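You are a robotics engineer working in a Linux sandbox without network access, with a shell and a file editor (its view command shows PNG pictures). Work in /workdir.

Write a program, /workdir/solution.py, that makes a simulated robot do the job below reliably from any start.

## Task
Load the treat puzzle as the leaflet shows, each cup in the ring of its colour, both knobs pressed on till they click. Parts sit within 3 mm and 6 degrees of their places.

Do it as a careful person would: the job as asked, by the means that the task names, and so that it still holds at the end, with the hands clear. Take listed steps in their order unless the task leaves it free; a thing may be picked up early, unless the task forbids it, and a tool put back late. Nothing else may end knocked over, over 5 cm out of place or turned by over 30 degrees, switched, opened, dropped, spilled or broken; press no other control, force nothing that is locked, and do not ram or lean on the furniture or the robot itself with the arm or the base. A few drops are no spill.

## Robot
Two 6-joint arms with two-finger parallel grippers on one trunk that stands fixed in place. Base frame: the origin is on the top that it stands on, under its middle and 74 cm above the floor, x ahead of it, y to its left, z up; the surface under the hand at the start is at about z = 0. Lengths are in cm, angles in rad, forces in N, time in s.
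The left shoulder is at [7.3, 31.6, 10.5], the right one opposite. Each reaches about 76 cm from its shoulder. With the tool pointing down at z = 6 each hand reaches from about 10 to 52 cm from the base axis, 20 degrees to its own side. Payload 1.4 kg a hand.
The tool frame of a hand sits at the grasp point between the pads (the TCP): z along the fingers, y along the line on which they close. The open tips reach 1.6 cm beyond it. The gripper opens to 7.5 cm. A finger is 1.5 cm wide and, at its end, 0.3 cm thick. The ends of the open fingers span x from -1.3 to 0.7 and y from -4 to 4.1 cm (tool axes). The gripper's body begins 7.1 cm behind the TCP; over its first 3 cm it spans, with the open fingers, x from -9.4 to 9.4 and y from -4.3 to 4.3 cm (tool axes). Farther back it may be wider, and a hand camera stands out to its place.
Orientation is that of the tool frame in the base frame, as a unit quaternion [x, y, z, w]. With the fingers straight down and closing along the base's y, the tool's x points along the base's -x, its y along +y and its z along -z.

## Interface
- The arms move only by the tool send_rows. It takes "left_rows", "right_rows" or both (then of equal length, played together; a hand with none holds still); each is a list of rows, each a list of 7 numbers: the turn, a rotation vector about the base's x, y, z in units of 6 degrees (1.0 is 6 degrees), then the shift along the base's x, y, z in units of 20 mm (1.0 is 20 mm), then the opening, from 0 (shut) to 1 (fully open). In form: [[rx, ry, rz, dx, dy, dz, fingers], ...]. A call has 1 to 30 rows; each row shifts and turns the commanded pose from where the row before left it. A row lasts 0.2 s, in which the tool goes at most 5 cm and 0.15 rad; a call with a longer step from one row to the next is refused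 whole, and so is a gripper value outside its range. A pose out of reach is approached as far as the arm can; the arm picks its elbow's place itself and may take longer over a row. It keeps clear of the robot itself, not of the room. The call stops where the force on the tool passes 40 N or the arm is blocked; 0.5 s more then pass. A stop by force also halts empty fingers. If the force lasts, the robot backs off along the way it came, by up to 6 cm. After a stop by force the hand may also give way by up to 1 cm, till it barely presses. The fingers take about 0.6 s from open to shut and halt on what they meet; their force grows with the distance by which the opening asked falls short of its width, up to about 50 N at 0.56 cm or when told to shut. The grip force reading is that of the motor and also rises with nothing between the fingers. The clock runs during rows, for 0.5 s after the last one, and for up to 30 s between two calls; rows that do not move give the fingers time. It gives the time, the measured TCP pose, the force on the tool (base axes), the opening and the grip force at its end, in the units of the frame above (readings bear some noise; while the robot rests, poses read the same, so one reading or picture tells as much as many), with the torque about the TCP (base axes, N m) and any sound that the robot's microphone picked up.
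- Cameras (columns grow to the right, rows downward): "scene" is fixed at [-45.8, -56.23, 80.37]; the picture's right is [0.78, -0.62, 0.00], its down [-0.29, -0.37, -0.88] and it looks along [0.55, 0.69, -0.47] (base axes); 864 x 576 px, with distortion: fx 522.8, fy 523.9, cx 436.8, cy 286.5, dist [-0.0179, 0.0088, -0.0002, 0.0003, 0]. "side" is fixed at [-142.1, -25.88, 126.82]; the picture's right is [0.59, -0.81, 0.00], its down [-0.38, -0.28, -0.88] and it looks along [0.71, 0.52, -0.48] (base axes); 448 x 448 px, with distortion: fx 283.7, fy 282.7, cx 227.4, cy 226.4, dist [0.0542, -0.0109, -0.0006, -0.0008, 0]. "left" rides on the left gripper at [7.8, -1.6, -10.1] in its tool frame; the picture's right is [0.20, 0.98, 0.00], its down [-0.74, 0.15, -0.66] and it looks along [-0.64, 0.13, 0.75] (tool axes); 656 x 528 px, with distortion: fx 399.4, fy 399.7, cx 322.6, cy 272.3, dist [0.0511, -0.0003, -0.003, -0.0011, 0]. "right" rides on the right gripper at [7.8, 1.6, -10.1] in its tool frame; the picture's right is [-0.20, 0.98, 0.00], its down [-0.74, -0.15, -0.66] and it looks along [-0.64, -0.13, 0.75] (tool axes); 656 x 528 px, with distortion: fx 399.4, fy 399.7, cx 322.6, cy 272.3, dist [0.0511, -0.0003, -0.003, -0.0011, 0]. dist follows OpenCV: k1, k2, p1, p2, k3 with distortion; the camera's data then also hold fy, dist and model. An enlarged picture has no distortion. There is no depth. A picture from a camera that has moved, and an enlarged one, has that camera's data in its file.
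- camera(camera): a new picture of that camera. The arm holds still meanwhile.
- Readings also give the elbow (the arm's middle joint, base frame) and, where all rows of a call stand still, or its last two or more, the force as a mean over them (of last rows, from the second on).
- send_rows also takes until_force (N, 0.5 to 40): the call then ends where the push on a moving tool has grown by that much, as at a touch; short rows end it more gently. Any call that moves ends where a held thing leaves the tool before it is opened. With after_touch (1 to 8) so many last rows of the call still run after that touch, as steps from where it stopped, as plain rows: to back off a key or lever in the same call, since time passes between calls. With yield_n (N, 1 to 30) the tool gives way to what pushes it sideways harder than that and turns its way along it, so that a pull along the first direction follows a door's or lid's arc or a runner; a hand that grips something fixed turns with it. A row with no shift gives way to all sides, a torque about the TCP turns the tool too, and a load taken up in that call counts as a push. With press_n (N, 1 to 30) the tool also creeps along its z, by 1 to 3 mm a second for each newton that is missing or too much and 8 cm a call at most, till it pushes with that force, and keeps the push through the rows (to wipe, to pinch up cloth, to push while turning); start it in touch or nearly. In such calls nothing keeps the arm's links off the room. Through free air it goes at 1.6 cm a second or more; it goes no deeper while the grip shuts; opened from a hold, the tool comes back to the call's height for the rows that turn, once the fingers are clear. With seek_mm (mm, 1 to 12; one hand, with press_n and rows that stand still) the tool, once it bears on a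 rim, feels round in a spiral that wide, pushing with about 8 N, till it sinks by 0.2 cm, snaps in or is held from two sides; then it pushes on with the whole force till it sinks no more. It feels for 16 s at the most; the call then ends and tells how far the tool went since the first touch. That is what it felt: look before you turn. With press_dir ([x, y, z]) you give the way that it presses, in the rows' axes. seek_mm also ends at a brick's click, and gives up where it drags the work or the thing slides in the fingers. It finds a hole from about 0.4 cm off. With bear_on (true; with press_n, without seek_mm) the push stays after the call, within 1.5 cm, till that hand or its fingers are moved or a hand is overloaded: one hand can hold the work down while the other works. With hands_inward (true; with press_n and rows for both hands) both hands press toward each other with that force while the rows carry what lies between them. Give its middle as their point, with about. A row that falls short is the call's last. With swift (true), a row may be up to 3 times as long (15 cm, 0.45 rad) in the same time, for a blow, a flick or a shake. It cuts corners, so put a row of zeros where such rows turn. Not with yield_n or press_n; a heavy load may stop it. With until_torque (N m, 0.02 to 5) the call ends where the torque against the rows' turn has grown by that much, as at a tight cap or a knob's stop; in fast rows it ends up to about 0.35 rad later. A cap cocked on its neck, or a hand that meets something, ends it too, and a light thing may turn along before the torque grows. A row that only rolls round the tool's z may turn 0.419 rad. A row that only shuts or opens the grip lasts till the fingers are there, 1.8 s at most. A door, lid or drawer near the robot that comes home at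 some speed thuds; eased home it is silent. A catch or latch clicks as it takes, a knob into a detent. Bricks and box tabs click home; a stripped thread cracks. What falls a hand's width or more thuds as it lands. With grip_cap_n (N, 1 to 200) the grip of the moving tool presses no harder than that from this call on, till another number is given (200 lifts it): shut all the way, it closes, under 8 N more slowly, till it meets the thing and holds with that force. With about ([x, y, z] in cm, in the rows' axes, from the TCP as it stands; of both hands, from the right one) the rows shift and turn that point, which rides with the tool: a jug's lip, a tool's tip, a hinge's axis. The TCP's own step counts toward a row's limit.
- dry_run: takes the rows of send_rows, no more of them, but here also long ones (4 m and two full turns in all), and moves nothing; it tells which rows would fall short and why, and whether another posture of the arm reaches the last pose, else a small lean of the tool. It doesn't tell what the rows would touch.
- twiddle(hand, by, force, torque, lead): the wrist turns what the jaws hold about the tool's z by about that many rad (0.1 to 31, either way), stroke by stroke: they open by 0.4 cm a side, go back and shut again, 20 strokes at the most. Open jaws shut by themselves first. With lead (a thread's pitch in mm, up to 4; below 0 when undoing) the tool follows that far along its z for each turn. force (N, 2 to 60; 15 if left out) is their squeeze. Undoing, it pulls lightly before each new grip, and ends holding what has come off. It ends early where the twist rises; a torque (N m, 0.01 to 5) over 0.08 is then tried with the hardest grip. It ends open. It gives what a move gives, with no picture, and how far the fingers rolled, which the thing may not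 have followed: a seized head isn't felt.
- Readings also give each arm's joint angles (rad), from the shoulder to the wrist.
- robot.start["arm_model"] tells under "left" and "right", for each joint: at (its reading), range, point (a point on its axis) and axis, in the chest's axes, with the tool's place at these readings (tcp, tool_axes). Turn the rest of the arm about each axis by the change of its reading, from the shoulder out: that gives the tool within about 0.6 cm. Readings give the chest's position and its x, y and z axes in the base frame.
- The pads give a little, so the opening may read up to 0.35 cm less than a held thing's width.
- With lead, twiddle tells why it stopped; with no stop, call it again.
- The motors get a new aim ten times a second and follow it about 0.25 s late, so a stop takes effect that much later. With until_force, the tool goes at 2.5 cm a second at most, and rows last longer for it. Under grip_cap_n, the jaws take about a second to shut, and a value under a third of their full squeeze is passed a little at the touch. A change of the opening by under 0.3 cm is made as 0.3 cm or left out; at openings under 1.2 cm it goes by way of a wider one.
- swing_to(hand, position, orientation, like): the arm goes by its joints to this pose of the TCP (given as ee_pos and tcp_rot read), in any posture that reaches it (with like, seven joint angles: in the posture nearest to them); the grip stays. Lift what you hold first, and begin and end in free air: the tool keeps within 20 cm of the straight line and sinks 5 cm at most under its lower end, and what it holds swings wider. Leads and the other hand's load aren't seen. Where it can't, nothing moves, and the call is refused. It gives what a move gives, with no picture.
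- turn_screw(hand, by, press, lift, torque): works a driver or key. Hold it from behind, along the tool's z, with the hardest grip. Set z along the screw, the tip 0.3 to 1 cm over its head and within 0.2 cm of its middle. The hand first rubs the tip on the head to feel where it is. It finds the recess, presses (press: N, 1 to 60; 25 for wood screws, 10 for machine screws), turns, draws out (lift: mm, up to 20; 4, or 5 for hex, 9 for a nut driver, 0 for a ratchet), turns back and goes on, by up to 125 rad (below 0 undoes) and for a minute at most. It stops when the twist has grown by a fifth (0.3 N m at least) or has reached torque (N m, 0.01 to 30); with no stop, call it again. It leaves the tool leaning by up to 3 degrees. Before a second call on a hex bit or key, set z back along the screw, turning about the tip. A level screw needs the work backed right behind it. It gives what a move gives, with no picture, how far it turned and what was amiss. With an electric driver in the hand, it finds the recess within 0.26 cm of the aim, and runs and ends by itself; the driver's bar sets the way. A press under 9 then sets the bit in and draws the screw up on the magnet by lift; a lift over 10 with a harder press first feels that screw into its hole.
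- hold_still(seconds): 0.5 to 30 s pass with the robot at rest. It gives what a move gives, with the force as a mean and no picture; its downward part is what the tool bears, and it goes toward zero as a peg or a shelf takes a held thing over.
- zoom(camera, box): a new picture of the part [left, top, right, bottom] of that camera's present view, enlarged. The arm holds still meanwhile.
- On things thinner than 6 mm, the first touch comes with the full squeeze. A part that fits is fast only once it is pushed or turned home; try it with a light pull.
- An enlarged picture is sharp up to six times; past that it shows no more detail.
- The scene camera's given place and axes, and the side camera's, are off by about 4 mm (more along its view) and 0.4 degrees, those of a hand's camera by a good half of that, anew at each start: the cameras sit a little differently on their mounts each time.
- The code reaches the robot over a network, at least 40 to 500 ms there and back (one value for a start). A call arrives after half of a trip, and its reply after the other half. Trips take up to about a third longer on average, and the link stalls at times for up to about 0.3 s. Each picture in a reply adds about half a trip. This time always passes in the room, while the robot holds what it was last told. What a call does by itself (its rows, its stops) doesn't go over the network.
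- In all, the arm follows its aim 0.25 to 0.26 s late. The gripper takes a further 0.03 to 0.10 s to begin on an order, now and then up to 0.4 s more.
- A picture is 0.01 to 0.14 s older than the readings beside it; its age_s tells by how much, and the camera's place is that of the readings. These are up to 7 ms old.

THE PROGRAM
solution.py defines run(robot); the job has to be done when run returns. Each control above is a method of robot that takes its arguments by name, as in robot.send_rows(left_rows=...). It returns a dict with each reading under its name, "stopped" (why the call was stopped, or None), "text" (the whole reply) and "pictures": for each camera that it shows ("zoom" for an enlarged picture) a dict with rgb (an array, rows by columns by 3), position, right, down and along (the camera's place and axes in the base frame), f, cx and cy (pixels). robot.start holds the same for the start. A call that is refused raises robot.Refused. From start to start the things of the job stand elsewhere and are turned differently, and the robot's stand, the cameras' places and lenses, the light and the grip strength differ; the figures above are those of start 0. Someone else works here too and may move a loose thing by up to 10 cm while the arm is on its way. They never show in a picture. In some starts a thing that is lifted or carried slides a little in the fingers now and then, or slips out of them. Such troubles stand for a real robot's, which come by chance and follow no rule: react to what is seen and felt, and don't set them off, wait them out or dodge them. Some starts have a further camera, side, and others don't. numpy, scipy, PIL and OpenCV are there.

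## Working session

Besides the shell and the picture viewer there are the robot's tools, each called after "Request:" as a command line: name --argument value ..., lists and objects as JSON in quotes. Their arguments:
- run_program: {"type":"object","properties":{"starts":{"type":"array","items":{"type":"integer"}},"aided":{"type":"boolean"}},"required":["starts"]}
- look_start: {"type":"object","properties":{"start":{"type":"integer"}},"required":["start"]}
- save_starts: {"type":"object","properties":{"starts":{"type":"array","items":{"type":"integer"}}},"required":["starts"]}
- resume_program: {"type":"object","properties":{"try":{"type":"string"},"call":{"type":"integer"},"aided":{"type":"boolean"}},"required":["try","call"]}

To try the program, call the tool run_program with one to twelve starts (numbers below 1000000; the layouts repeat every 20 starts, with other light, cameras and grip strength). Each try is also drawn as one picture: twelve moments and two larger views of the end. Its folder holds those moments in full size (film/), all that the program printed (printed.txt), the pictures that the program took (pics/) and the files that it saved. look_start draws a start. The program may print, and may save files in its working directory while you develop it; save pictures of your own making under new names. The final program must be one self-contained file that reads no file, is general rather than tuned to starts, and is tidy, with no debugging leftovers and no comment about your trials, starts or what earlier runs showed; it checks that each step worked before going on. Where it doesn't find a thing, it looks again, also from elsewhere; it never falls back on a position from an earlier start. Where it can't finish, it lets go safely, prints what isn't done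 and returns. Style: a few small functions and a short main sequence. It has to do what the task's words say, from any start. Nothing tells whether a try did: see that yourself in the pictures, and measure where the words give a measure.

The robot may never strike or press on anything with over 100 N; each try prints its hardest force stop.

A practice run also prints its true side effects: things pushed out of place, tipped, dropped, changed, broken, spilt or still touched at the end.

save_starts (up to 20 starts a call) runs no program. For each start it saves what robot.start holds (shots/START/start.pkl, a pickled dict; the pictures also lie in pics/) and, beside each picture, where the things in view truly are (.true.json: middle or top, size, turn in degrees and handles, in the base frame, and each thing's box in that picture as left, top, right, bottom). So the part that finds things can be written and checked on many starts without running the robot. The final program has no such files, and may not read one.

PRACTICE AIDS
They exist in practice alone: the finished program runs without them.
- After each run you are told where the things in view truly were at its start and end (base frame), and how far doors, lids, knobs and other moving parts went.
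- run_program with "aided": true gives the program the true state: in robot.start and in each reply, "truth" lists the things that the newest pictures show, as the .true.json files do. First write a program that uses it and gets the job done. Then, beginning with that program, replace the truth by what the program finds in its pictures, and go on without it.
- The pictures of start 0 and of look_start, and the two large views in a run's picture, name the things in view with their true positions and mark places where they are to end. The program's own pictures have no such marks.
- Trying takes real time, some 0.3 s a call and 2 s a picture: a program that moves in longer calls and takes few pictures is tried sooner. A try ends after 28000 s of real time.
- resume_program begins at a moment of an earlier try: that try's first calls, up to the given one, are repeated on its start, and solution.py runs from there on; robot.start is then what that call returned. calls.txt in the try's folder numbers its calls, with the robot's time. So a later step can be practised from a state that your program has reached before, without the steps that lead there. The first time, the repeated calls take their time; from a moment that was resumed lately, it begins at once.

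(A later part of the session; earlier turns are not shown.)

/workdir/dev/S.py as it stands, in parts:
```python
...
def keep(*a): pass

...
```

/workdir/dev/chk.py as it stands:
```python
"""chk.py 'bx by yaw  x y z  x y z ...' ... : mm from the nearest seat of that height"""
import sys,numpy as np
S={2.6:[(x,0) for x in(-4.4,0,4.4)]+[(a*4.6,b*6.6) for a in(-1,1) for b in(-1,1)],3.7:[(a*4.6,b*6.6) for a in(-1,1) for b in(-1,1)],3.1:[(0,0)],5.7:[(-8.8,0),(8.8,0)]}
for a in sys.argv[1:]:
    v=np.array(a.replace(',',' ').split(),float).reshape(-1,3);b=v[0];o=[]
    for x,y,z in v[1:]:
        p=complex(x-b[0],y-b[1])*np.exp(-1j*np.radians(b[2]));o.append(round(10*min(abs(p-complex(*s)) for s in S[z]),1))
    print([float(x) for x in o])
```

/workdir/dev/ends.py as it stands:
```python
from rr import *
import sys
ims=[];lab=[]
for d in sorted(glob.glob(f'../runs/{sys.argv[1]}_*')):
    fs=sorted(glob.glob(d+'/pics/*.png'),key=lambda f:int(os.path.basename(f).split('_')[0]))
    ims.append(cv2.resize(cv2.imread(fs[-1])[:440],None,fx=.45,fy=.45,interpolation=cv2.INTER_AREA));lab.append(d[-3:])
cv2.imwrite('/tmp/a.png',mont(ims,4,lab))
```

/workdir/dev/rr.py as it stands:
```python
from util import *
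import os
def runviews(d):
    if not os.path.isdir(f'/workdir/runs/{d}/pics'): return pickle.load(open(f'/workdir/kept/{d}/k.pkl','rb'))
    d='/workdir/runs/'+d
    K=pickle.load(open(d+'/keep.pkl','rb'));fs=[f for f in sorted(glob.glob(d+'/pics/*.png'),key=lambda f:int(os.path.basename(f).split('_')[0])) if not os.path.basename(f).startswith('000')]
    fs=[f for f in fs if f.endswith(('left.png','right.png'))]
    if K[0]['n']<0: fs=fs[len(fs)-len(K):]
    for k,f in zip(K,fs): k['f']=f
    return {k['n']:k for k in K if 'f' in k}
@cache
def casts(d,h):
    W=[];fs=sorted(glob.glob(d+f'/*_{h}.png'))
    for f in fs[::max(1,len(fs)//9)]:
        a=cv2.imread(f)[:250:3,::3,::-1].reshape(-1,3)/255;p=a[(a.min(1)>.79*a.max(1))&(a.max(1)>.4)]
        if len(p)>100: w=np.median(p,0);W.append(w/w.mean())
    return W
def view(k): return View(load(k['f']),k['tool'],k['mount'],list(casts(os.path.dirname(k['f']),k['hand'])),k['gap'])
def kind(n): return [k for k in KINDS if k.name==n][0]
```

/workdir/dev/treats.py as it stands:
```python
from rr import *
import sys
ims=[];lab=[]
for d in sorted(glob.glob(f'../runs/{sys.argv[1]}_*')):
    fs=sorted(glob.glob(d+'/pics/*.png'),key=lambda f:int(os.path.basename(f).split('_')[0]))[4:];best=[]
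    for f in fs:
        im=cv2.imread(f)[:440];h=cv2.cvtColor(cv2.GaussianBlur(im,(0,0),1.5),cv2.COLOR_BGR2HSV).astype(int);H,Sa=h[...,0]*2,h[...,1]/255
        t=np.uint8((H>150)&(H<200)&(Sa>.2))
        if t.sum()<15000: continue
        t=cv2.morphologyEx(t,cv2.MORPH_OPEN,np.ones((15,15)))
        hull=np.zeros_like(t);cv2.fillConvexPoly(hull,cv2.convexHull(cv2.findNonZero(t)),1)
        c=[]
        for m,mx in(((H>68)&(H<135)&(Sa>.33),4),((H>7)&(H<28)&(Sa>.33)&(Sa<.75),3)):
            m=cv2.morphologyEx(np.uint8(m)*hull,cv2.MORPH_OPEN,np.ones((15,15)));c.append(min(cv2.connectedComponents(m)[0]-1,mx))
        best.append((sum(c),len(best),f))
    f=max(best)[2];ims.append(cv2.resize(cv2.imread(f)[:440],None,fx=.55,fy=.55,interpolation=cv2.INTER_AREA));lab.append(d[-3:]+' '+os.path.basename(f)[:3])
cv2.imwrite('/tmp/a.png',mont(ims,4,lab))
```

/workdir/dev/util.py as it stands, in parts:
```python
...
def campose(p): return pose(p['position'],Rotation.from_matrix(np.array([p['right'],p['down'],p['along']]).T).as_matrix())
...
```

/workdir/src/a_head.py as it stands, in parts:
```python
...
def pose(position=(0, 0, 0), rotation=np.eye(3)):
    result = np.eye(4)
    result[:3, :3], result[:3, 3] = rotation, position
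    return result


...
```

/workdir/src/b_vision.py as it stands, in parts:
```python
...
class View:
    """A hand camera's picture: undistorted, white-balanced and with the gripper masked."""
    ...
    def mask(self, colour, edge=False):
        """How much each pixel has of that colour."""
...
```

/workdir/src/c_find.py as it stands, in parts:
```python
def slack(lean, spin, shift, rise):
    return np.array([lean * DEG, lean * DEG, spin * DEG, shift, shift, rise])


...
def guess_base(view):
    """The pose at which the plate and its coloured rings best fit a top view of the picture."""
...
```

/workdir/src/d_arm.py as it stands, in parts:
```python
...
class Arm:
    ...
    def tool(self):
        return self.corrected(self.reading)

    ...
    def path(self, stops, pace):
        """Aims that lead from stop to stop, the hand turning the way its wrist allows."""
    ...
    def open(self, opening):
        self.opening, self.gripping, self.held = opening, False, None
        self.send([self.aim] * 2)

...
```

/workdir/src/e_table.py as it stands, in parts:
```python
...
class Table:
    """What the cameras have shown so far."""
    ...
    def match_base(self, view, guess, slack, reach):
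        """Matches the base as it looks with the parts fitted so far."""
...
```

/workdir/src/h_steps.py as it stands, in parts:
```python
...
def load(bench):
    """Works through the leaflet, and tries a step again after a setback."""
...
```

View /tmp/a.png

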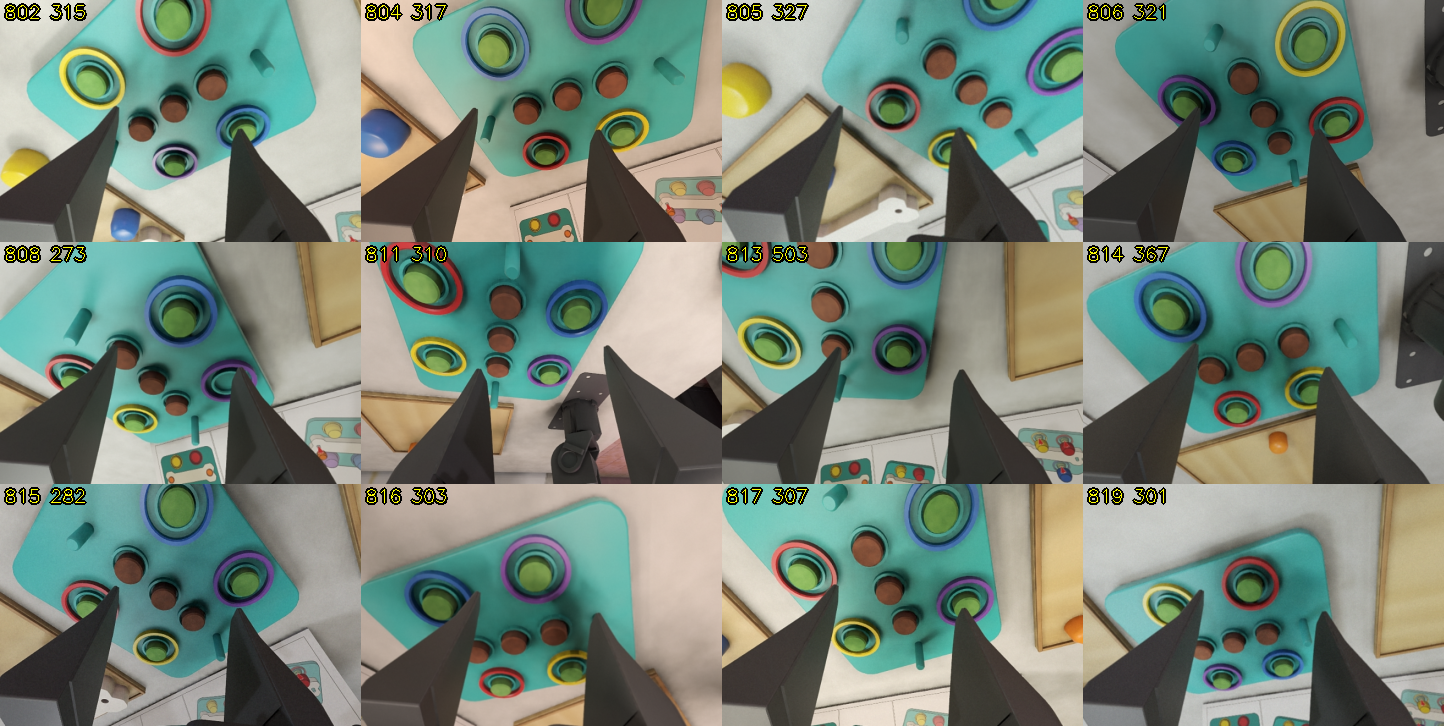

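View /tmp/e.png

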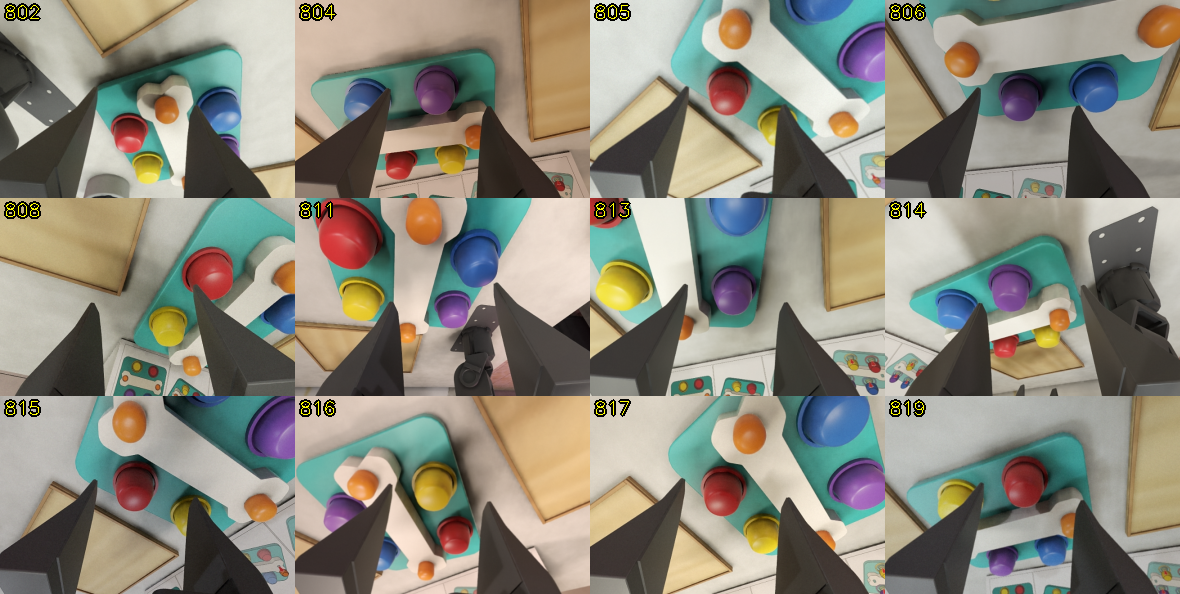

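```bash
cd /workdir/dev; cat > q6.py <<'E'
from rr import *
import sys
K=pickle.load(open('../runs/041_start600/keep.pkl','rb'));M={k['hand']:k['mount'] for k in K}
ims=[];lab=[]
for r in sys.argv[1:]:
    d=glob.glob(f'../runs/{r}*')[0]+'/pics';s=r
    fs=[f for f in sorted(glob.glob(d+'/*.png'),key=lambda f:int(os.path.basename(f).split('_')[0])) if f.endswith(('left.png','right.png'))]
    for f in fs[:14]:
        h=f.split('_')[-1][:-4];p=load(f);v=View(p,campose(p)@inv(M[h]),M[h],list(casts(d,h)),7.5)
        n=os.path.basename(f)[:5]
        if np.sum(v.mask('teal')*v.clear)>3000:
            m=Table().match_base(v,guess_base(v),slack(3,3,1,1),45)
            s+=f'\n  {n} tcp {v.tool[:3,3].round(0)} base {m.pose[:2,3].round(1)} {m.hits}'
        else: s+=f'\n  {n} tcp {v.tool[:3,3].round(0)}'
    print(s)
E
python3 q6.py 044_start806 044_start808 044_start815
```

```text
044_start806
  000_l tcp [16. 54. 13.] base [38.8 28. ] 2
  000_r tcp [ 40. -30.  12.]
  007_l tcp [22.  3. 13.]
  010_l tcp [28.  8. 13.] base [26.2 14.5] 15
  015_r tcp [ 21. -16.  12.]
  020_l tcp [21. 16. 13.] base [32.9 29. ] 204
  026_r tcp [25. 10. 13.] base [34.6 25.4] 320
  031_l tcp [33. 29. 12.] base [34.1 26.4] 258
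  036_l tcp [38. 47. 11.]
  041_l tcp [42. 47.  5.]
  043_l tcp [42. 47.  4.]
  051_l tcp [34. 31. 10.] base [25.2 24.8] 164
  070_l tcp [41. 46. 10.]
  074_l tcp [41. 46. 10.]
044_start808
  000_l tcp [39. 29. 13.] base [29.8  6.4] 2
  000_r tcp [ 40. -30.  12.]
  007_l tcp [22.  3. 13.] base [36.   8.1] 202
  012_r tcp [30. -2. 12.] base [36.4  6.9] 353
  017_l tcp [33. 22. 13.] base [36.5  5.8] 196
  022_l tcp [38. 29. 11.] base [ 2.6 30.1] 0
  027_l tcp [39. 29.  5.]
  029_l tcp [39. 29.  4.]
  038_l tcp [33.  6. 11.] base [36.   6.7] 280
  044_l tcp [32.  6.  5.] base [36.4  6.8] 252
  046_l tcp [32.  6.  5.] base [36.4  6.8] 240
  056_l tcp [32.  6.  4.] base [36.4  6.6] 214
  061_l tcp [32.  6. 10.] base [36.   6.7] 352
  065_l tcp [33. 33. 11.]
044_start815
  000_l tcp [24. 50. 13.]
  000_r tcp [ 40. -30.  12.] base [ 49.9 -10.7] 24
  007_l tcp [22.  4. 13.] base [19.6  8.5] 219
  012_r tcp [16. -2. 12.] base [24.8 10.1] 300
  019_l tcp [14. 11. 13.] base [24.6  7.6] 156
  023_l tcp [22. 19. 13.] base [25.8  8.3] 156
  027_l tcp [32. 36. 11.]
  033_l tcp [32. 37.  5.]
  035_l tcp [32. 37.  4.]
  043_l tcp [21.  8. 11.] base [24.9  7.5] 318
  047_l tcp [20.  7.  5.] base [24.8  7.6] 265
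  049_l tcp [20.  7.  5.] base [24.8  7.6] 258
  054_l tcp [20.  7.  4.] base [24.8  7.6] 221
  059_l tcp [20.  7. 10.] base [24.8  7.5] 358
```

Request:
run_program --starts '[900,901,903,907,909,910,912,918,906,913,914,915]'

```text
start 900: the program ran to its end; ended at 970 s after 713 calls; force stops 0; side effects: none; picture: runs/045_start900/film.png
truly, at the start (base frame, cm): puzzle base middle [31.4, 13.5, 2.9], turned -168.0 degrees; mint treat middle [36.6, 50.8, 1.6], turned 28.0 degrees; liver treat middle [23.8, 51.2, 1.6], turned 75.0 degrees; mint treat middle [20.4, 42.2, 1.6], turned -16.0 degrees; liver treat middle [27.1, 35.2, 1.6], turned 59.0 degrees; mint treat middle [30.6, 52.5, 1.6], turned -38.0 degrees; liver treat middle [37.0, 34.3, 1.6], turned -103.0 degrees; mint treat middle [25.6, 43.2, 1.6], turned -128.0 degrees; hiding cup middle [30.1, -12.0, 2.7], turned -90.0 degrees; hiding cup middle [29.3, -18.4, 2.7], turned -13.0 degrees; hiding cup middle [8.9, -7.2, 1.9], turned 41.0 degrees; hiding cup middle [13.3, -20.2, 1.9], turned 121.0 degrees; bone cover middle [38.4, -17.1, 2.1], turned -90.0 degrees; lock knob middle [41.8, 48.9, 2.1], turned 153.0 degrees; lock knob middle [21.5, 35.3, 2.1], turned 82.0 degrees; treat parts board middle [30.7, 43.3, 0.6], turned -95.0 degrees
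truly, at the end (base frame, cm): puzzle base middle [31.4, 13.5, 2.9], turned -168.0 degrees; mint treat middle [28.2, 6.1, 2.6], turned 8.0 degrees; liver treat middle [31.3, 13.5, 2.6], turned 26.0 degrees; mint treat middle [34.5, 21.1, 2.6], turned -155.0 degrees; liver treat middle [35.6, 14.5, 2.6], turned -65.0 degrees; mint treat middle [25.4, 18.9, 2.6], turned -118.0 degrees; liver treat middle [27.0, 12.6, 2.6], turned -108.0 degrees; mint treat middle [37.2, 8.1, 2.6], turned -103.0 degrees; hiding cup middle [37.3, 8.2, 3.7], turned -140.0 degrees; hiding cup middle [34.5, 21.1, 3.7], turned -16.0 degrees; hiding cup middle [25.4, 19.1, 3.7], turned 127.0 degrees; hiding cup middle [28.2, 6.2, 3.7], turned 56.0 degrees; bone cover middle [31.3, 13.5, 3.1], turned -168.0 degrees; lock knob middle [22.8, 11.7, 5.7], turned 43.0 degrees; lock knob middle [40.0, 15.4, 5.7], turned -85.0 degrees; treat parts board middle [30.7, 43.3, 0.6], turned -95.0 degrees
Setback: the red cup needs another grip
Setback: the red cup needs another grip
The puzzle is loaded.

start 901: the program ran to its end; ended at 906 s after 633 calls; force stops 0; side effects: none; picture: runs/045_start901/film.png
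truly, at the start (base frame, cm): puzzle base middle [23.8, 13.2, 2.9], turned 178.0 degrees; mint treat middle [39.1, 49.0, 1.6], turned 89.0 degrees; liver treat middle [30.0, 50.3, 1.6], turned 73.0 degrees; mint treat middle [35.3, 42.3, 1.6], turned -37.0 degrees; liver treat middle [43.5, 27.4, 0.8], turned 127.0 degrees; mint treat middle [28.0, 44.8, 1.6], turned -10.0 degrees; liver treat middle [29.4, 35.5, 1.6], turned -11.0 degrees; mint treat middle [23.3, 43.0, 1.6], turned -90.0 degrees; hiding cup middle [30.0, -9.0, 2.7], turned -90.0 degrees; hiding cup middle [30.2, -19.0, 2.7], turned -90.0 degrees; hiding cup middle [20.9, -13.1, 2.7], turned -25.0 degrees; hiding cup middle [10.3, -13.8, 1.9], turned 26.0 degrees; bone cover middle [38.3, -14.0, 2.1], turned -90.0 degrees; lock knob middle [20.6, 48.1, 2.1], turned 21.0 degrees; lock knob middle [21.1, 33.7, 2.1], turned -2.0 degrees; treat parts board middle [30.5, 43.0, 0.6], turned -90.0 degrees
truly, at the end (base frame, cm): puzzle base middle [23.8, 13.2, 2.9], turned 178.0 degrees; hiding cup middle [28.2, 6.3, 3.7], turned -48.0 degrees; hiding cup middle [28.6, 19.7, 3.7], turned -45.0 degrees; hiding cup middle [19.4, 19.9, 3.7], turned 77.0 degrees; hiding cup middle [19.0, 6.7, 3.7], turned 70.0 degrees; bone cover middle [23.8, 13.2, 3.1], turned -2.0 degrees; lock knob middle [32.6, 12.9, 5.7], turned -160.0 degrees; lock knob middle [15.0, 13.4, 5.7], turned -95.0 degrees; treat parts board middle [30.5, 43.0, 0.6], turned -90.0 degrees; cup parts board middle [30.5, -14.0, 0.6], turned -90.0 degrees; head parts board middle [30.5, -32.5, -19.6], turned -90.0 degrees
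Setback: the red cup needs another grip
The puzzle is loaded.

start 903: the program ran to its end; ended at 926 s after 588 calls; force stops 0; side effects: none; picture: runs/045_start903/film.png
truly, at the start (base frame, cm): puzzle base middle [30.0, 14.5, 2.9], turned -90.0 degrees; mint treat middle [35.9, 41.3, 1.6], turned 2.0 degrees; mint treat middle [43.8, 28.7, 0.8], turned -153.0 degrees; liver treat middle [32.8, 48.7, 1.6], turned 14.0 degrees; mint treat middle [40.8, 41.4, 1.6], turned 145.0 degrees; liver treat middle [32.0, 37.1, 1.6], turned 92.0 degrees; mint treat middle [25.0, 44.7, 1.6], turned 92.0 degrees; hiding cup middle [30.5, -10.9, 2.7], turned -92.0 degrees; hiding cup middle [30.4, -20.9, 2.7], turned -92.0 degrees; hiding cup middle [22.7, -10.6, 2.7], turned -92.0 degrees; hiding cup middle [12.5, -15.8, 1.9], turned 179.0 degrees; bone cover middle [38.7, -16.1, 2.1], turned -92.0 degrees; lock knob middle [30.6, 43.5, 2.1], turned -77.0 degrees; lock knob middle [23.2, 39.8, 2.1], turned -126.0 degrees; treat parts board middle [30.5, 43.0, 0.6], turned -90.0 degrees; cup parts board middle [30.9, -15.9, 0.6], turned -92.0 degrees
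truly, at the end (base frame, cm): puzzle base middle [30.0, 14.5, 2.9], turned -90.0 degrees; hiding cup middle [36.5, 19.1, 3.7], turned -62.0 degrees; hiding cup middle [23.4, 19.0, 3.7], turned -47.0 degrees; hiding cup middle [23.4, 9.8, 3.7], turned -18.0 degrees; hiding cup middle [36.6, 10.0, 3.7], turned -151.0 degrees; bone cover middle [30.0, 14.5, 3.1], turned -90.0 degrees; lock knob middle [30.0, 5.7, 5.7], turned -49.0 degrees; lock knob middle [30.0, 23.3, 5.7], turned 129.0 degrees; treat parts board middle [30.5, 43.0, 0.6], turned -90.0 degrees; cup parts board middle [30.9, -15.9, 0.6], turned -92.0 degrees; mane ring middle [21.3, -40.7, -18.6], turned -90.0 degrees; poodle neck middle [33.0, -41.3, -17.6], turned -90.0 degrees; head parts board middle [30.5, -32.5, -19.6], turned -90.0 degrees; tail pompon middle [40.5, -35.5, -18.4], turned -90.0 degrees; puzzle leaflet middle [59.3, 18.7, 13.3], turned -89.0 degrees
The puzzle is loaded.

start 907: the program ran to its end; ended at 868 s after 601 calls; force stops 0; side effects: none; picture: runs/045_start907/film.png
truly, at the start (base frame, cm): puzzle base middle [29.3, 15.5, 2.9], turned 9.0 degrees; mint treat middle [35.8, 49.2, 1.6], turned 23.0 degrees; liver treat middle [37.4, 39.8, 1.6], turned 114.0 degrees; mint treat middle [32.6, 32.4, 1.6], turned 6.0 degrees; liver treat middle [31.0, 49.4, 1.6], turned -86.0 degrees; mint treat middle [26.9, 39.0, 1.6], turned -48.0 degrees; liver treat middle [23.0, 44.0, 1.6], turned 15.0 degrees; mint treat middle [37.3, 44.2, 1.6], turned -165.0 degrees; hiding cup middle [27.8, -9.0, 2.7], turned -124.0 degrees; hiding cup middle [31.2, -18.2, 2.7], turned -93.0 degrees; hiding cup middle [11.7, -16.6, 1.9], turned 133.0 degrees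; hiding cup middle [14.5, -6.5, 1.9], turned -177.0 degrees; bone cover middle [39.5, -13.6, 2.1], turned -93.0 degrees; lock knob middle [23.6, 49.4, 2.1], turned -86.0 degrees; lock knob middle [26.4, 31.6, 2.1], turned 122.0 degrees; treat parts board middle [31.5, 42.4, 0.6], turned -86.0 degrees
truly, at the end (base frame, cm): puzzle base middle [29.3, 15.5, 2.9], turned 9.0 degrees; hiding cup middle [23.8, 21.3, 3.7], turned -116.0 degrees; hiding cup middle [25.7, 8.2, 3.7], turned -58.0 degrees; hiding cup middle [34.8, 9.7, 3.7], turned -26.0 degrees; hiding cup middle [32.8, 22.7, 3.7], turned -152.0 degrees; bone cover middle [29.4, 15.5, 3.1], turned -171.0 degrees; lock knob middle [20.6, 14.2, 5.7], turned -154.0 degrees; lock knob middle [38.0, 16.8, 5.7], turned -6.0 degrees; treat parts board middle [31.5, 42.4, 0.6], turned -86.0 degrees; mane ring middle [21.3, -40.7, -18.6], turned -90.0 degrees; cup parts board middle [31.7, -13.2, 0.6], turned -93.0 degrees; pink gift box left front ear middle [22.3, 33.6, -20.3], turned to -0.0 degrees (shut 90.0, open 0.0); head parts board middle [30.5, -32.5, -19.6], turned -90.0 degrees; leg parts board middle [30.5, 60.5, -19.6], turned -90.0 degrees; pink gift box front wall middle [22.2, 22.5, -20.3], turned to 0.0 degrees (shut 90.0, open 0.0); puzzle leaflet middle [58.4, 17.6, 13.3], turned -84.0 degrees
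truly, parts that move: pink gift box right front ear turns from 90 (shut) to 0 (open) degrees: -0 at the start, -0 to -0 on the way, -0 at the end; pink gift box left front ear turns from 90 (shut) to 0 (open) degrees: -0 at the start, -0 to -0 on the way, -0 at the end; pink gift box front wall turns from 90 (shut) to 0 (open) degrees: 0 at the start, 0 to 0 on the way, 0 at the end
The puzzle is loaded.

start 909: the program ran to its end; ended at 881 s after 580 calls; force stops 0; side effects: none; picture: runs/045_start909/film.png
truly, at the start (base frame, cm): puzzle base middle [21.6, 10.0, 2.9], turned -178.0 degrees; mint treat middle [37.7, 43.4, 1.6], turned -89.0 degrees; liver treat middle [40.3, 35.8, 1.6], turned -156.0 degrees; mint treat middle [32.2, 39.4, 1.6], turned -100.0 degrees; liver treat middle [21.1, 30.5, 1.6], turned 8.0 degrees; mint treat middle [34.0, 32.4, 1.6], turned -3.0 degrees; liver treat middle [21.2, 43.8, 1.6], turned -100.0 degrees; hiding cup middle [29.0, -11.4, 2.7], turned -47.0 degrees; hiding cup middle [32.2, -26.1, 2.7], turned 177.0 degrees; hiding cup middle [4.0, -11.0, 1.9], turned -53.0 degrees; hiding cup middle [22.0, -14.0, 2.7], turned -178.0 degrees; bone cover middle [39.1, -17.5, 2.1], turned -88.0 degrees; lock knob middle [26.5, 25.8, 2.1], turned 55.0 degrees; lock knob middle [20.4, 25.0, 2.1], turned 159.0 degrees; treat parts board middle [30.8, 35.7, 0.6], turned -89.0 degrees; cup parts board middle [31.3, -17.8, 0.6], turned -88.0 degrees
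truly, at the end (base frame, cm): puzzle base middle [21.6, 10.0, 2.9], turned -178.0 degrees; mint treat middle [17.1, 3.3, 2.6], turned 139.0 degrees; liver treat middle [26.0, 10.3, 2.6], turned 13.0 degrees; mint treat middle [16.9, 16.5, 2.6], turned -172.0 degrees; liver treat middle [17.3, 9.8, 2.6], turned -33.0 degrees; mint treat middle [25.9, 16.7, 2.6], turned -105.0 degrees; hiding cup middle [26.4, 3.5, 3.7], turned -3.0 degrees; hiding cup middle [26.0, 16.7, 3.7], turned -136.0 degrees; hiding cup middle [16.8, 16.5, 3.7], turned 39.0 degrees; hiding cup middle [17.2, 3.2, 3.7], turned -146.0 degrees; bone cover middle [21.6, 10.0, 3.1], turned -178.0 degrees; lock knob middle [30.4, 10.3, 5.7], turned -62.0 degrees; lock knob middle [12.8, 9.8, 5.7], turned 102.0 degrees; treat parts board middle [30.8, 35.7, 0.6], turned -89.0 degrees; cup parts board middle [31.3, -17.8, 0.6], turned -88.0 degrees; mane ring middle [21.3, -45.7, -18.6], turned -90.0 degrees
The puzzle is loaded.

start 910: the program ran to its end; ended at 943 s after 681 calls; force stops 0; side effects: none; picture: runs/045_start910/film.png
truly, at the start (base frame, cm): puzzle base middle [29.5, 9.6, 2.9], turned 18.0 degrees; mint treat middle [40.0, 47.8, 1.6], turned -147.0 degrees; liver treat middle [35.2, 44.8, 1.6], turned -7.0 degrees; mint treat middle [20.8, 35.6, 1.6], turned 55.0 degrees; liver treat middle [27.7, 30.1, 1.6], turned -104.0 degrees; mint treat middle [32.4, 39.4, 1.6], turned -145.0 degrees; liver treat middle [32.3, 33.2, 1.6], turned 10.0 degrees; mint treat middle [37.4, 36.5, 1.6], turned 9.0 degrees; hiding cup middle [26.4, -13.8, 2.7], turned 148.0 degrees; hiding cup middle [30.7, -26.6, 2.7], turned -91.0 degrees; hiding cup middle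 [12.4, -16.5, 1.9], turned -105.0 degrees; hiding cup middle [23.0, -23.5, 2.7], turned -1.0 degrees; bone cover middle [38.9, -21.8, 2.1], turned -91.0 degrees; lock knob middle [25.6, 44.3, 2.1], turned -70.0 degrees; lock knob middle [27.3, 35.3, 2.1], turned 124.0 degrees; cup parts board middle [31.1, -21.6, 0.6], turned -91.0 degrees
truly, at the end (base frame, cm): puzzle base middle [29.5, 9.6, 2.9], turned 18.0 degrees; hiding cup middle [23.0, 14.5, 3.7], turned 169.0 degrees; hiding cup middle [27.1, 1.9, 3.7], turned -26.0 degrees; hiding cup middle [35.9, 4.6, 3.7], turned -40.0 degrees; hiding cup middle [31.8, 17.4, 3.7], turned 47.0 degrees; bone cover middle [29.4, 9.5, 3.1], turned -162.0 degrees; lock knob middle [37.8, 12.2, 5.7], turned -142.0 degrees; lock knob middle [21.1, 6.9, 5.7], turned 97.0 degrees; treat parts board middle [30.2, 37.7, 0.6], turned -88.0 degrees; cup parts board middle [31.1, -21.6, 0.6], turned -91.0 degrees; mane ring middle [21.3, -45.7, -18.6], turned -90.0 degrees; poodle neck middle [33.0, -46.3, -17.6], turned -90.0 degrees; head parts board middle [30.5, -37.5, -19.6], turned -90.0 degrees
The puzzle is loaded.

start 912: the program ran to its end; ended at 890 s after 659 calls; force stops 0; side effects: none; picture: runs/045_start912/film.png
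truly, at the start (base frame, cm): puzzle base middle [31.3, 3.9, 2.9], turned -94.0 degrees; mint treat middle [38.7, 42.3, 1.6], turned -121.0 degrees; liver treat middle [30.9, 25.5, 1.6], turned -177.0 degrees; mint treat middle [25.8, 22.8, 1.6], turned -115.0 degrees; liver treat middle [41.2, 33.3, 1.6], turned 113.0 degrees; mint treat middle [26.0, 42.6, 1.6], turned -169.0 degrees; liver treat middle [17.2, 18.7, 0.8], turned -91.0 degrees; mint treat middle [36.7, 25.6, 1.6], turned 72.0 degrees; hiding cup middle [31.2, -19.0, 2.7], turned -90.0 degrees; hiding cup middle [31.0, -26.4, 2.7], turned 53.0 degrees; hiding cup middle [12.7, -16.9, 1.9], turned 175.0 degrees; hiding cup middle [23.3, -14.9, 2.7], turned 136.0 degrees; bone cover middle [39.5, -24.0, 2.1], turned -90.0 degrees; lock knob middle [23.8, 38.1, 2.1], turned 83.0 degrees; lock knob middle [25.6, 29.0, 2.1], turned 175.0 degrees; cup parts board middle [31.7, -24.0, 0.6], turned -90.0 degrees
truly, at the end (base frame, cm): puzzle base middle [31.3, 3.9, 2.9], turned -94.0 degrees; mint treat middle [37.6, -1.2, 2.6], turned 158.0 degrees; liver treat middle [31.6, 8.3, 2.6], turned 113.0 degrees; mint treat middle [38.2, 8.1, 2.6], turned 133.0 degrees; liver treat middle [31.2, 3.9, 2.6], turned 45.0 degrees; mint treat middle [25.0, 9.0, 2.6], turned 115.0 degrees; liver treat middle [31.0, -0.4, 2.6], turned -23.0 degrees; mint treat middle [24.4, -0.1, 2.6], turned 108.0 degrees; hiding cup middle [38.2, 8.0, 3.7], turned 100.0 degrees; hiding cup middle [24.9, 8.9, 3.7], turned 64.0 degrees; hiding cup middle [24.3, -0.2, 3.7], turned 157.0 degrees; hiding cup middle [37.5, -1.2, 3.7], turned 132.0 degrees; bone cover middle [31.3, 3.9, 3.1], turned -94.0 degrees; lock knob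 middle [30.7, -4.9, 5.7], turned 14.0 degrees; lock knob middle [31.9, 12.7, 5.7], turned 110.0 degrees; treat parts board middle [30.5, 33.0, 0.6], turned -90.0 degrees
The puzzle is loaded.

start 918: the program ran to its end; ended at 817 s after 560 calls; force stops 0; side effects: none; picture: runs/045_start918/film.png
truly, at the start (base frame, cm): puzzle base middle [33.2, 3.5, 2.9], turned -92.0 degrees; mint treat middle [41.2, 35.0, 1.6], turned 13.0 degrees; liver treat middle [34.7, 30.0, 1.6], turned 23.0 degrees; mint treat middle [39.6, 25.5, 1.6], turned 165.0 degrees; liver treat middle [35.9, 37.6, 1.6], turned 132.0 degrees; mint treat middle [23.1, 32.4, 1.6], turned -160.0 degrees; liver treat middle [23.5, 18.0, 0.8], turned 98.0 degrees; mint treat middle [28.6, 23.0, 1.6], turned 16.0 degrees; hiding cup middle [27.2, -15.9, 2.7], turned -106.0 degrees; hiding cup middle [24.9, -33.1, 2.7], turned 5.0 degrees; hiding cup middle [13.7, -22.9, 1.9], turned 108.0 degrees; hiding cup middle [14.4, -15.3, 1.9], turned 60.0 degrees; bone cover middle [38.3, -24.0, 2.1], turned -90.0 degrees; lock knob middle [23.1, 40.5, 2.1], turned -90.0 degrees; lock knob middle [34.3, 22.4, 2.1], turned 67.0 degrees; treat parts board middle [30.5, 33.0, 0.6], turned -90.0 degrees
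truly, at the end (base frame, cm): puzzle base middle [33.2, 3.5, 2.9], turned -92.0 degrees; mint treat middle [39.9, 7.9, 2.6], turned -35.0 degrees; liver treat middle [33.3, 3.6, 2.6], turned -40.0 degrees; mint treat middle [26.4, -0.8, 2.6], turned 162.0 degrees; liver treat middle [33.0, -0.9, 2.6], turned 38.0 degrees; mint treat middle [39.7, -1.3, 2.6], turned 107.0 degrees; liver treat middle [33.3, 7.9, 2.6], turned 95.0 degrees; mint treat middle [26.7, 8.4, 2.6], turned -18.0 degrees; hiding cup middle [39.9, 7.9, 3.7], turned -79.0 degrees; hiding cup middle [26.6, 8.3, 3.7], turned 59.0 degrees; hiding cup middle [26.4, -0.9, 3.7], turned 119.0 degrees; hiding cup middle [39.6, -1.4, 3.7], turned 162.0 degrees; bone cover middle [33.2, 3.5, 3.1], turned -92.0 degrees; lock knob middle [32.8, -5.3, 5.7], turned -171.0 degrees; lock knob middle [33.5, 12.3, 5.7], turned 33.0 degrees; treat parts board middle [30.5, 33.0, 0.6], turned -90.0 degrees
Setback: the knob has moved
The puzzle is loaded.

start 906: the program ran to its end; ended at 787 s after 577 calls; force stops 0; side effects: none; picture: runs/045_start906/film.png
truly, at the start (base frame, cm): puzzle base middle [34.4, 26.2, 2.9], turned -91.0 degrees; mint treat middle [35.1, 44.2, 1.6], turned -110.0 degrees; liver treat middle [23.2, 44.3, 1.6], turned 142.0 degrees; mint treat middle [33.4, 50.1, 1.6], turned 80.0 degrees; liver treat middle [28.2, 43.5, 1.6], turned 36.0 degrees; mint treat middle [27.8, 50.6, 1.6], turned 23.0 degrees; liver treat middle [41.2, 47.6, 1.6], turned -135.0 degrees; mint treat middle [20.0, 54.8, 1.6], turned 36.0 degrees; hiding cup middle [26.8, 5.3, 2.7], turned -5.0 degrees; hiding cup middle [30.2, -9.0, 2.7], turned -90.0 degrees; hiding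 cup middle [10.0, 0.4, 1.9], turned 156.0 degrees; hiding cup middle [7.7, -8.9, 1.9], turned -135.0 degrees; bone cover middle [38.3, -4.0, 2.1], turned -90.0 degrees; lock knob middle [20.1, 60.1, 2.1], turned -114.0 degrees; lock knob middle [21.9, 49.0, 2.1], turned -171.0 degrees; treat parts board middle [30.5, 53.0, 0.6], turned -90.0 degrees
truly, at the end (base frame, cm): puzzle base middle [34.4, 26.2, 2.9], turned -91.0 degrees; hiding cup middle [41.1, 30.7, 3.7], turned 13.0 degrees; hiding cup middle [27.8, 30.9, 3.7], turned -55.0 degrees; hiding cup middle [27.7, 21.8, 3.7], turned -95.0 degrees; hiding cup middle [40.9, 21.5, 3.7], turned -10.0 degrees; bone cover middle [34.4, 26.3, 3.1], turned -91.0 degrees; lock knob middle [34.6, 35.0, 5.7], turned 162.0 degrees; lock knob middle [34.2, 17.4, 5.7], turned -151.0 degrees; treat parts board middle [30.5, 53.0, 0.6], turned -90.0 degrees; head parts board middle [30.5, -22.5, -19.6], turned -90.0 degrees; cup parts board middle [30.5, -4.0, 0.6], turned -90.0 degrees
Setback: the knob needs another grip
The puzzle is loaded.

start 913: the program ran to its end; ended at 820 s after 595 calls; force stops 0; side effects: none; picture: runs/045_start913/film.png
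truly, at the start (base frame, cm): puzzle base middle [26.7, 9.8, 2.9], turned -23.0 degrees; mint treat middle [37.5, 45.5, 1.6], turned -90.0 degrees; liver treat middle [38.8, 32.5, 1.6], turned 117.0 degrees; mint treat middle [36.2, 27.6, 1.6], turned -68.0 degrees; liver treat middle [32.5, 46.2, 1.6], turned -33.0 degrees; mint treat middle [30.9, 39.3, 1.6], turned -139.0 degrees; liver treat middle [30.7, 30.2, 1.6], turned -90.0 degrees; mint treat middle [20.7, 40.9, 1.6], turned -67.0 degrees; hiding cup middle [28.3, -11.7, 2.7], turned -86.0 degrees; hiding cup middle [31.1, -23.0, 2.7], turned -13.0 degrees; hiding cup middle [8.9, -10.9, 1.9], turned 11.0 degrees; hiding cup middle [23.9, -23.2, 2.7], turned 113.0 degrees; bone cover middle [39.0, -19.8, 2.1], turned -93.0 degrees; lock knob middle [40.1, 39.1, 2.1], turned 157.0 degrees; lock knob middle [24.8, 31.9, 2.1], turned 18.0 degrees; treat parts board middle [30.5, 38.0, 0.6], turned -90.0 degrees
truly, at the end (base frame, cm): puzzle base middle [26.7, 9.8, 2.9], turned -23.0 degrees; mint treat middle [20.0, 5.5, 2.6], turned -60.0 degrees; hiding cup middle [25.0, 17.8, 3.7], turned -105.0 degrees; hiding cup middle [19.9, 5.5, 3.7], turned 28.0 degrees; hiding cup middle [28.4, 2.0, 3.7], turned 21.0 degrees; hiding cup middle [33.5, 14.1, 3.7], turned -179.0 degrees; bone cover middle [26.8, 9.8, 3.1], turned -22.0 degrees; lock knob middle [34.9, 6.5, 5.7], turned 106.0 degrees; lock knob middle [18.6, 13.2, 5.7], turned -33.0 degrees; treat parts board middle [30.5, 38.0, 0.6], turned -90.0 degrees; cup parts board middle [31.2, -19.3, 0.6], turned -93.0 degrees; poodle neck middle [33.0, -46.3, -17.6], turned -90.0 degrees; mane ring middle [21.3, -45.7, -18.6], turned -90.0 degrees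; head parts board middle [30.5, -37.5, -19.6], turned -90.0 degrees; poodle tail middle [40.5, -46.3, -17.4], turned -90.0 degrees
Setback: the mint treat has moved
The puzzle is loaded.

start 914: the program ran to its end; ended at 1012 s after 727 calls; force stops 0; side effects: none; picture: runs/045_start914/film.png
truly, at the start (base frame, cm): puzzle base middle [24.4, 28.0, 2.9], turned -178.0 degrees; mint treat middle [39.8, 62.8, 1.6], turned -146.0 degrees; liver treat middle [40.5, 53.0, 1.6], turned 48.0 degrees; mint treat middle [41.5, 36.0, 0.8], turned -46.0 degrees; liver treat middle [20.0, 62.5, 1.6], turned 163.0 degrees; mint treat middle [32.6, 47.3, 1.6], turned -101.0 degrees; liver treat middle [35.7, 57.3, 1.6], turned 8.0 degrees; mint treat middle [21.0, 52.4, 1.6], turned 173.0 degrees; hiding cup middle [20.3, 11.2, 1.9], turned -152.0 degrees; hiding cup middle [32.0, -6.1, 2.7], turned 10.0 degrees; hiding cup middle [9.3, 1.4, 1.9], turned -25.0 degrees; hiding cup middle [7.4, -9.8, 1.9], turned 66.0 degrees; bone cover middle [39.3, -2.7, 2.1], turned -87.0 degrees; lock knob middle [25.0, 61.6, 2.1], turned -118.0 degrees; lock knob middle [26.4, 43.6, 2.1], turned -27.0 degrees; treat parts board middle [31.4, 53.7, 0.6], turned -86.0 degrees
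truly, at the end (base frame, cm): puzzle base middle [24.4, 28.0, 2.9], turned -178.0 degrees; liver treat middle [20.1, 27.8, 2.6], turned 121.0 degrees; mint treat middle [28.7, 34.8, 2.6], turned 141.0 degrees; liver treat middle [28.9, 28.2, 2.6], turned -35.0 degrees; mint treat middle [19.7, 34.5, 2.6], turned 70.0 degrees; hiding cup middle [29.2, 21.5, 3.7], turned -33.0 degrees; hiding cup middle [28.8, 34.8, 3.7], turned 86.0 degrees; hiding cup middle [19.5, 34.4, 3.7], turned 6.0 degrees; hiding cup middle [20.1, 21.2, 3.7], turned -68.0 degrees; bone cover middle [24.4, 28.0, 3.1], turned 2.0 degrees; lock knob middle [15.6, 27.7, 5.7], turned -161.0 degrees; lock knob middle [33.2, 28.4, 5.7], turned -160.0 degrees; treat parts board middle [31.4, 53.7, 0.6], turned -86.0 degrees; poodle neck middle [33.0, -31.3, -17.6], turned -90.0 degrees; mane ring middle [21.3, -30.7, -18.6], turned -90.0 degrees; poodle tail middle [40.5, -31.3, -17.4], turned -90.0 degrees
The puzzle is loaded.

start 915: the program ran to its end; ended at 1086 s after 686 calls; force stops 0; side effects: none; picture: runs/045_start915/film.png
truly, at the start (base frame, cm): puzzle base middle [20.1, 9.6, 2.9], turned 11.0 degrees; mint treat middle [35.6, 47.8, 1.6], turned -33.0 degrees; liver treat middle [32.3, 36.5, 1.6], turned -2.0 degrees; mint treat middle [32.9, 29.6, 1.6], turned 44.0 degrees; liver treat middle [17.1, 28.7, 1.6], turned 147.0 degrees; mint treat middle [23.9, 45.3, 1.6], turned -113.0 degrees; liver treat middle [38.8, 23.9, 0.8], turned -23.0 degrees; mint treat middle [18.0, 35.3, 1.6], turned -7.0 degrees; hiding cup middle [24.3, -9.5, 2.7], turned -21.0 degrees; hiding cup middle [23.7, -27.5, 2.7], turned -95.0 degrees; hiding cup middle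 [2.2, -13.7, 1.9], turned 85.0 degrees; hiding cup middle [18.3, -20.3, 2.7], turned 118.0 degrees; bone cover middle [33.3, -19.0, 2.1], turned -90.0 degrees; lock knob middle [18.3, 40.5, 2.1], turned -9.0 degrees; lock knob middle [22.2, 29.8, 2.1], turned 60.0 degrees; treat parts board middle [25.5, 38.0, 0.6], turned -90.0 degrees
truly, at the end (base frame, cm): puzzle base middle [20.1, 9.6, 2.9], turned 11.0 degrees; mint treat middle [14.4, 15.2, 2.6], turned -141.0 degrees; liver treat middle [15.9, 8.8, 2.6], turned -51.0 degrees; mint treat middle [17.0, 2.2, 2.6], turned -19.0 degrees; liver treat middle [24.4, 10.5, 2.6], turned -35.0 degrees; mint treat middle [25.9, 4.0, 2.6], turned 49.0 degrees; liver treat middle [20.2, 9.6, 2.6], turned 20.0 degrees; mint treat middle [23.3, 17.0, 2.6], turned -136.0 degrees; hiding cup middle [14.3, 15.3, 3.7], turned -72.0 degrees; hiding cup middle [16.9, 2.3, 3.7], turned -22.0 degrees; hiding cup middle [25.9, 4.0, 3.7], turned 37.0 degrees; hiding cup middle [23.4, 17.1, 3.7], turned 115.0 degrees; bone cover middle [20.1, 9.7, 3.1], turned -169.0 degrees; lock knob middle [11.5, 7.9, 5.7], turned -117.0 degrees; lock knob middle [28.8, 11.4, 5.7], turned -109.0 degrees; treat parts board middle [25.5, 38.0, 0.6], turned -90.0 degrees
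Setback: the mint treat has moved
Setback: the base is not where it was seen
The puzzle is loaded.
```

```bash
cd /workdir/dev; python3 chk.py \
"31.4 13.5 -168 28.2 6.1 2.6 31.3 13.5 2.6 34.5 21.1 2.6 35.6 14.5 2.6 25.4 18.9 2.6 27.0 12.6 2.6 37.2 8.1 2.6 37.3 8.2 3.7 34.5 21.1 3.7 25.4 19.1 3.7 28.2 6.2 3.7 31.3 13.5 3.1 22.8 11.7 5.7 40.0 15.4 5.7" \
"23.8 13.2 178 28.2 6.3 3.7 28.6 19.7 3.7 19.4 19.9 3.7 19.0 6.7 3.7 23.8 13.2 3.1 32.6 12.9 5.7 15.0 13.4 5.7" \
"30.0 14.5 -90 36.5 19.1 3.7 23.4 19.0 3.7 23.4 9.8 3.7 36.6 10.0 3.7 30.0 14.5 3.1 30.0 5.7 5.7 30.0 23.3 5.7" \
"29.3 15.5 9 23.8 21.3 3.7 25.7 8.2 3.7 34.8 9.7 3.7 32.8 22.7 3.7 29.4 15.5 3.1 20.6 14.2 5.7 38.0 16.8 5.7" \
"21.6 10.0 -178 17.1 3.3 2.6 26.0 10.3 2.6 16.9 16.5 2.6 17.3 9.8 2.6 25.9 16.7 2.6 26.4 3.5 3.7 26.0 16.7 3.7 16.8 16.5 3.7 17.2 3.2 3.7 21.6 10.0 3.1 30.4 10.3 5.7 12.8 9.8 5.7" \
"29.5 9.6 18 23.0 14.5 3.7 27.1 1.9 3.7 35.9 4.6 3.7 31.8 17.4 3.7 29.4 9.5 3.1 37.8 12.2 5.7 21.1 6.9 5.7" \
"31.3 3.9 -94 37.6 -1.2 2.6 31.6 8.3 2.6 38.2 8.1 2.6 31.2 3.9 2.6 25.0 9.0 2.6 31.0 -0.4 2.6 24.4 -0.1 2.6 38.2 8.0 3.7 24.9 8.9 3.7 24.3 -0.2 3.7 37.5 -1.2 3.7 31.3 3.9 3.1 30.7 -4.9 5.7 31.9 12.7 5.7" \
"33.2 3.5 -92 39.9 7.9 2.6 33.3 3.6 2.6 26.4 -0.8 2.6 33.0 -0.9 2.6 39.7 -1.3 2.6 33.3 7.9 2.6 26.7 8.4 2.6 39.9 7.9 3.7 26.6 8.3 3.7 26.4 -0.9 3.7 39.6 -1.4 3.7 33.2 3.5 3.1 32.8 -5.3 5.7 33.5 12.3 5.7" \
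"34.4 26.2 -91 41.1 30.7 3.7 27.8 30.9 3.7 27.7 21.8 3.7 40.9 21.5 3.7 34.4 26.3 3.1 34.6 35.0 5.7 34.2 17.4 5.7" \
"26.7 9.8 -23 20.0 5.5 2.6 25.0 17.8 3.7 19.9 5.5 3.7 28.4 2.0 3.7 33.5 14.1 3.7 26.8 9.8 3.1 34.9 6.5 5.7 18.6 13.2 5.7" \
"24.4 28.0 -178 20.1 27.8 2.6 28.7 34.8 2.6 28.9 28.2 2.6 19.7 34.5 2.6 29.2 21.5 3.7 28.8 34.8 3.7 19.5 34.4 3.7 20.1 21.2 3.7 24.4 28.0 3.1 15.6 27.7 5.7 33.2 28.4 5.7" \
"20.1 9.6 11 14.4 15.2 2.6 15.9 8.8 2.6 17.0 2.2 2.6 24.4 10.5 2.6 25.9 4.0 2.6 20.2 9.6 2.6 23.3 17.0 2.6 14.3 15.3 3.7 16.9 2.3 3.7 25.9 4.0 3.7 23.4 17.1 3.7 20.1 9.7 3.1 11.5 7.9 5.7 28.8 11.4 5.7" | python3 -c "import sys;print([max(eval(l)) for l in sys.stdin])"
python3 ends.py 045; cp /tmp/a.png /tmp/e.png; python3 treats.py 045; cat ../runs/04[45]_*/printed.txt | sort | uniq -c; cmp ../solution.py ../final_v2.py && cmp ../solution.py ../runs/045_start900/solution.py && echo same; grep -n -i "dev\b\|trial\|debug\|truth\|start [0-9]" ../solution.py
```

```text
[2.0, 1.5, 1.0, 1.1, 1.5, 1.5, 1.5, 1.7, 1.0, 1.7, 1.4, 1.6]
      3 Setback: the base is not where it was seen
      1 Setback: the bone is not where it was seen
      1 Setback: the knob has moved
      1 Setback: the knob needs another grip
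      3 Setback: the liver treat has slipped
      1 Setback: the liver treat is not where it was seen
      3 Setback: the liver treat needs another grip
      3 Setback: the mint treat has moved
      3 Setback: the mint treat has slipped
      1 Setback: the purple cup has slipped
      3 Setback: the red cup needs another grip
      1 Setback: the yellow cup has moved
     24 The puzzle is loaded.
same
```

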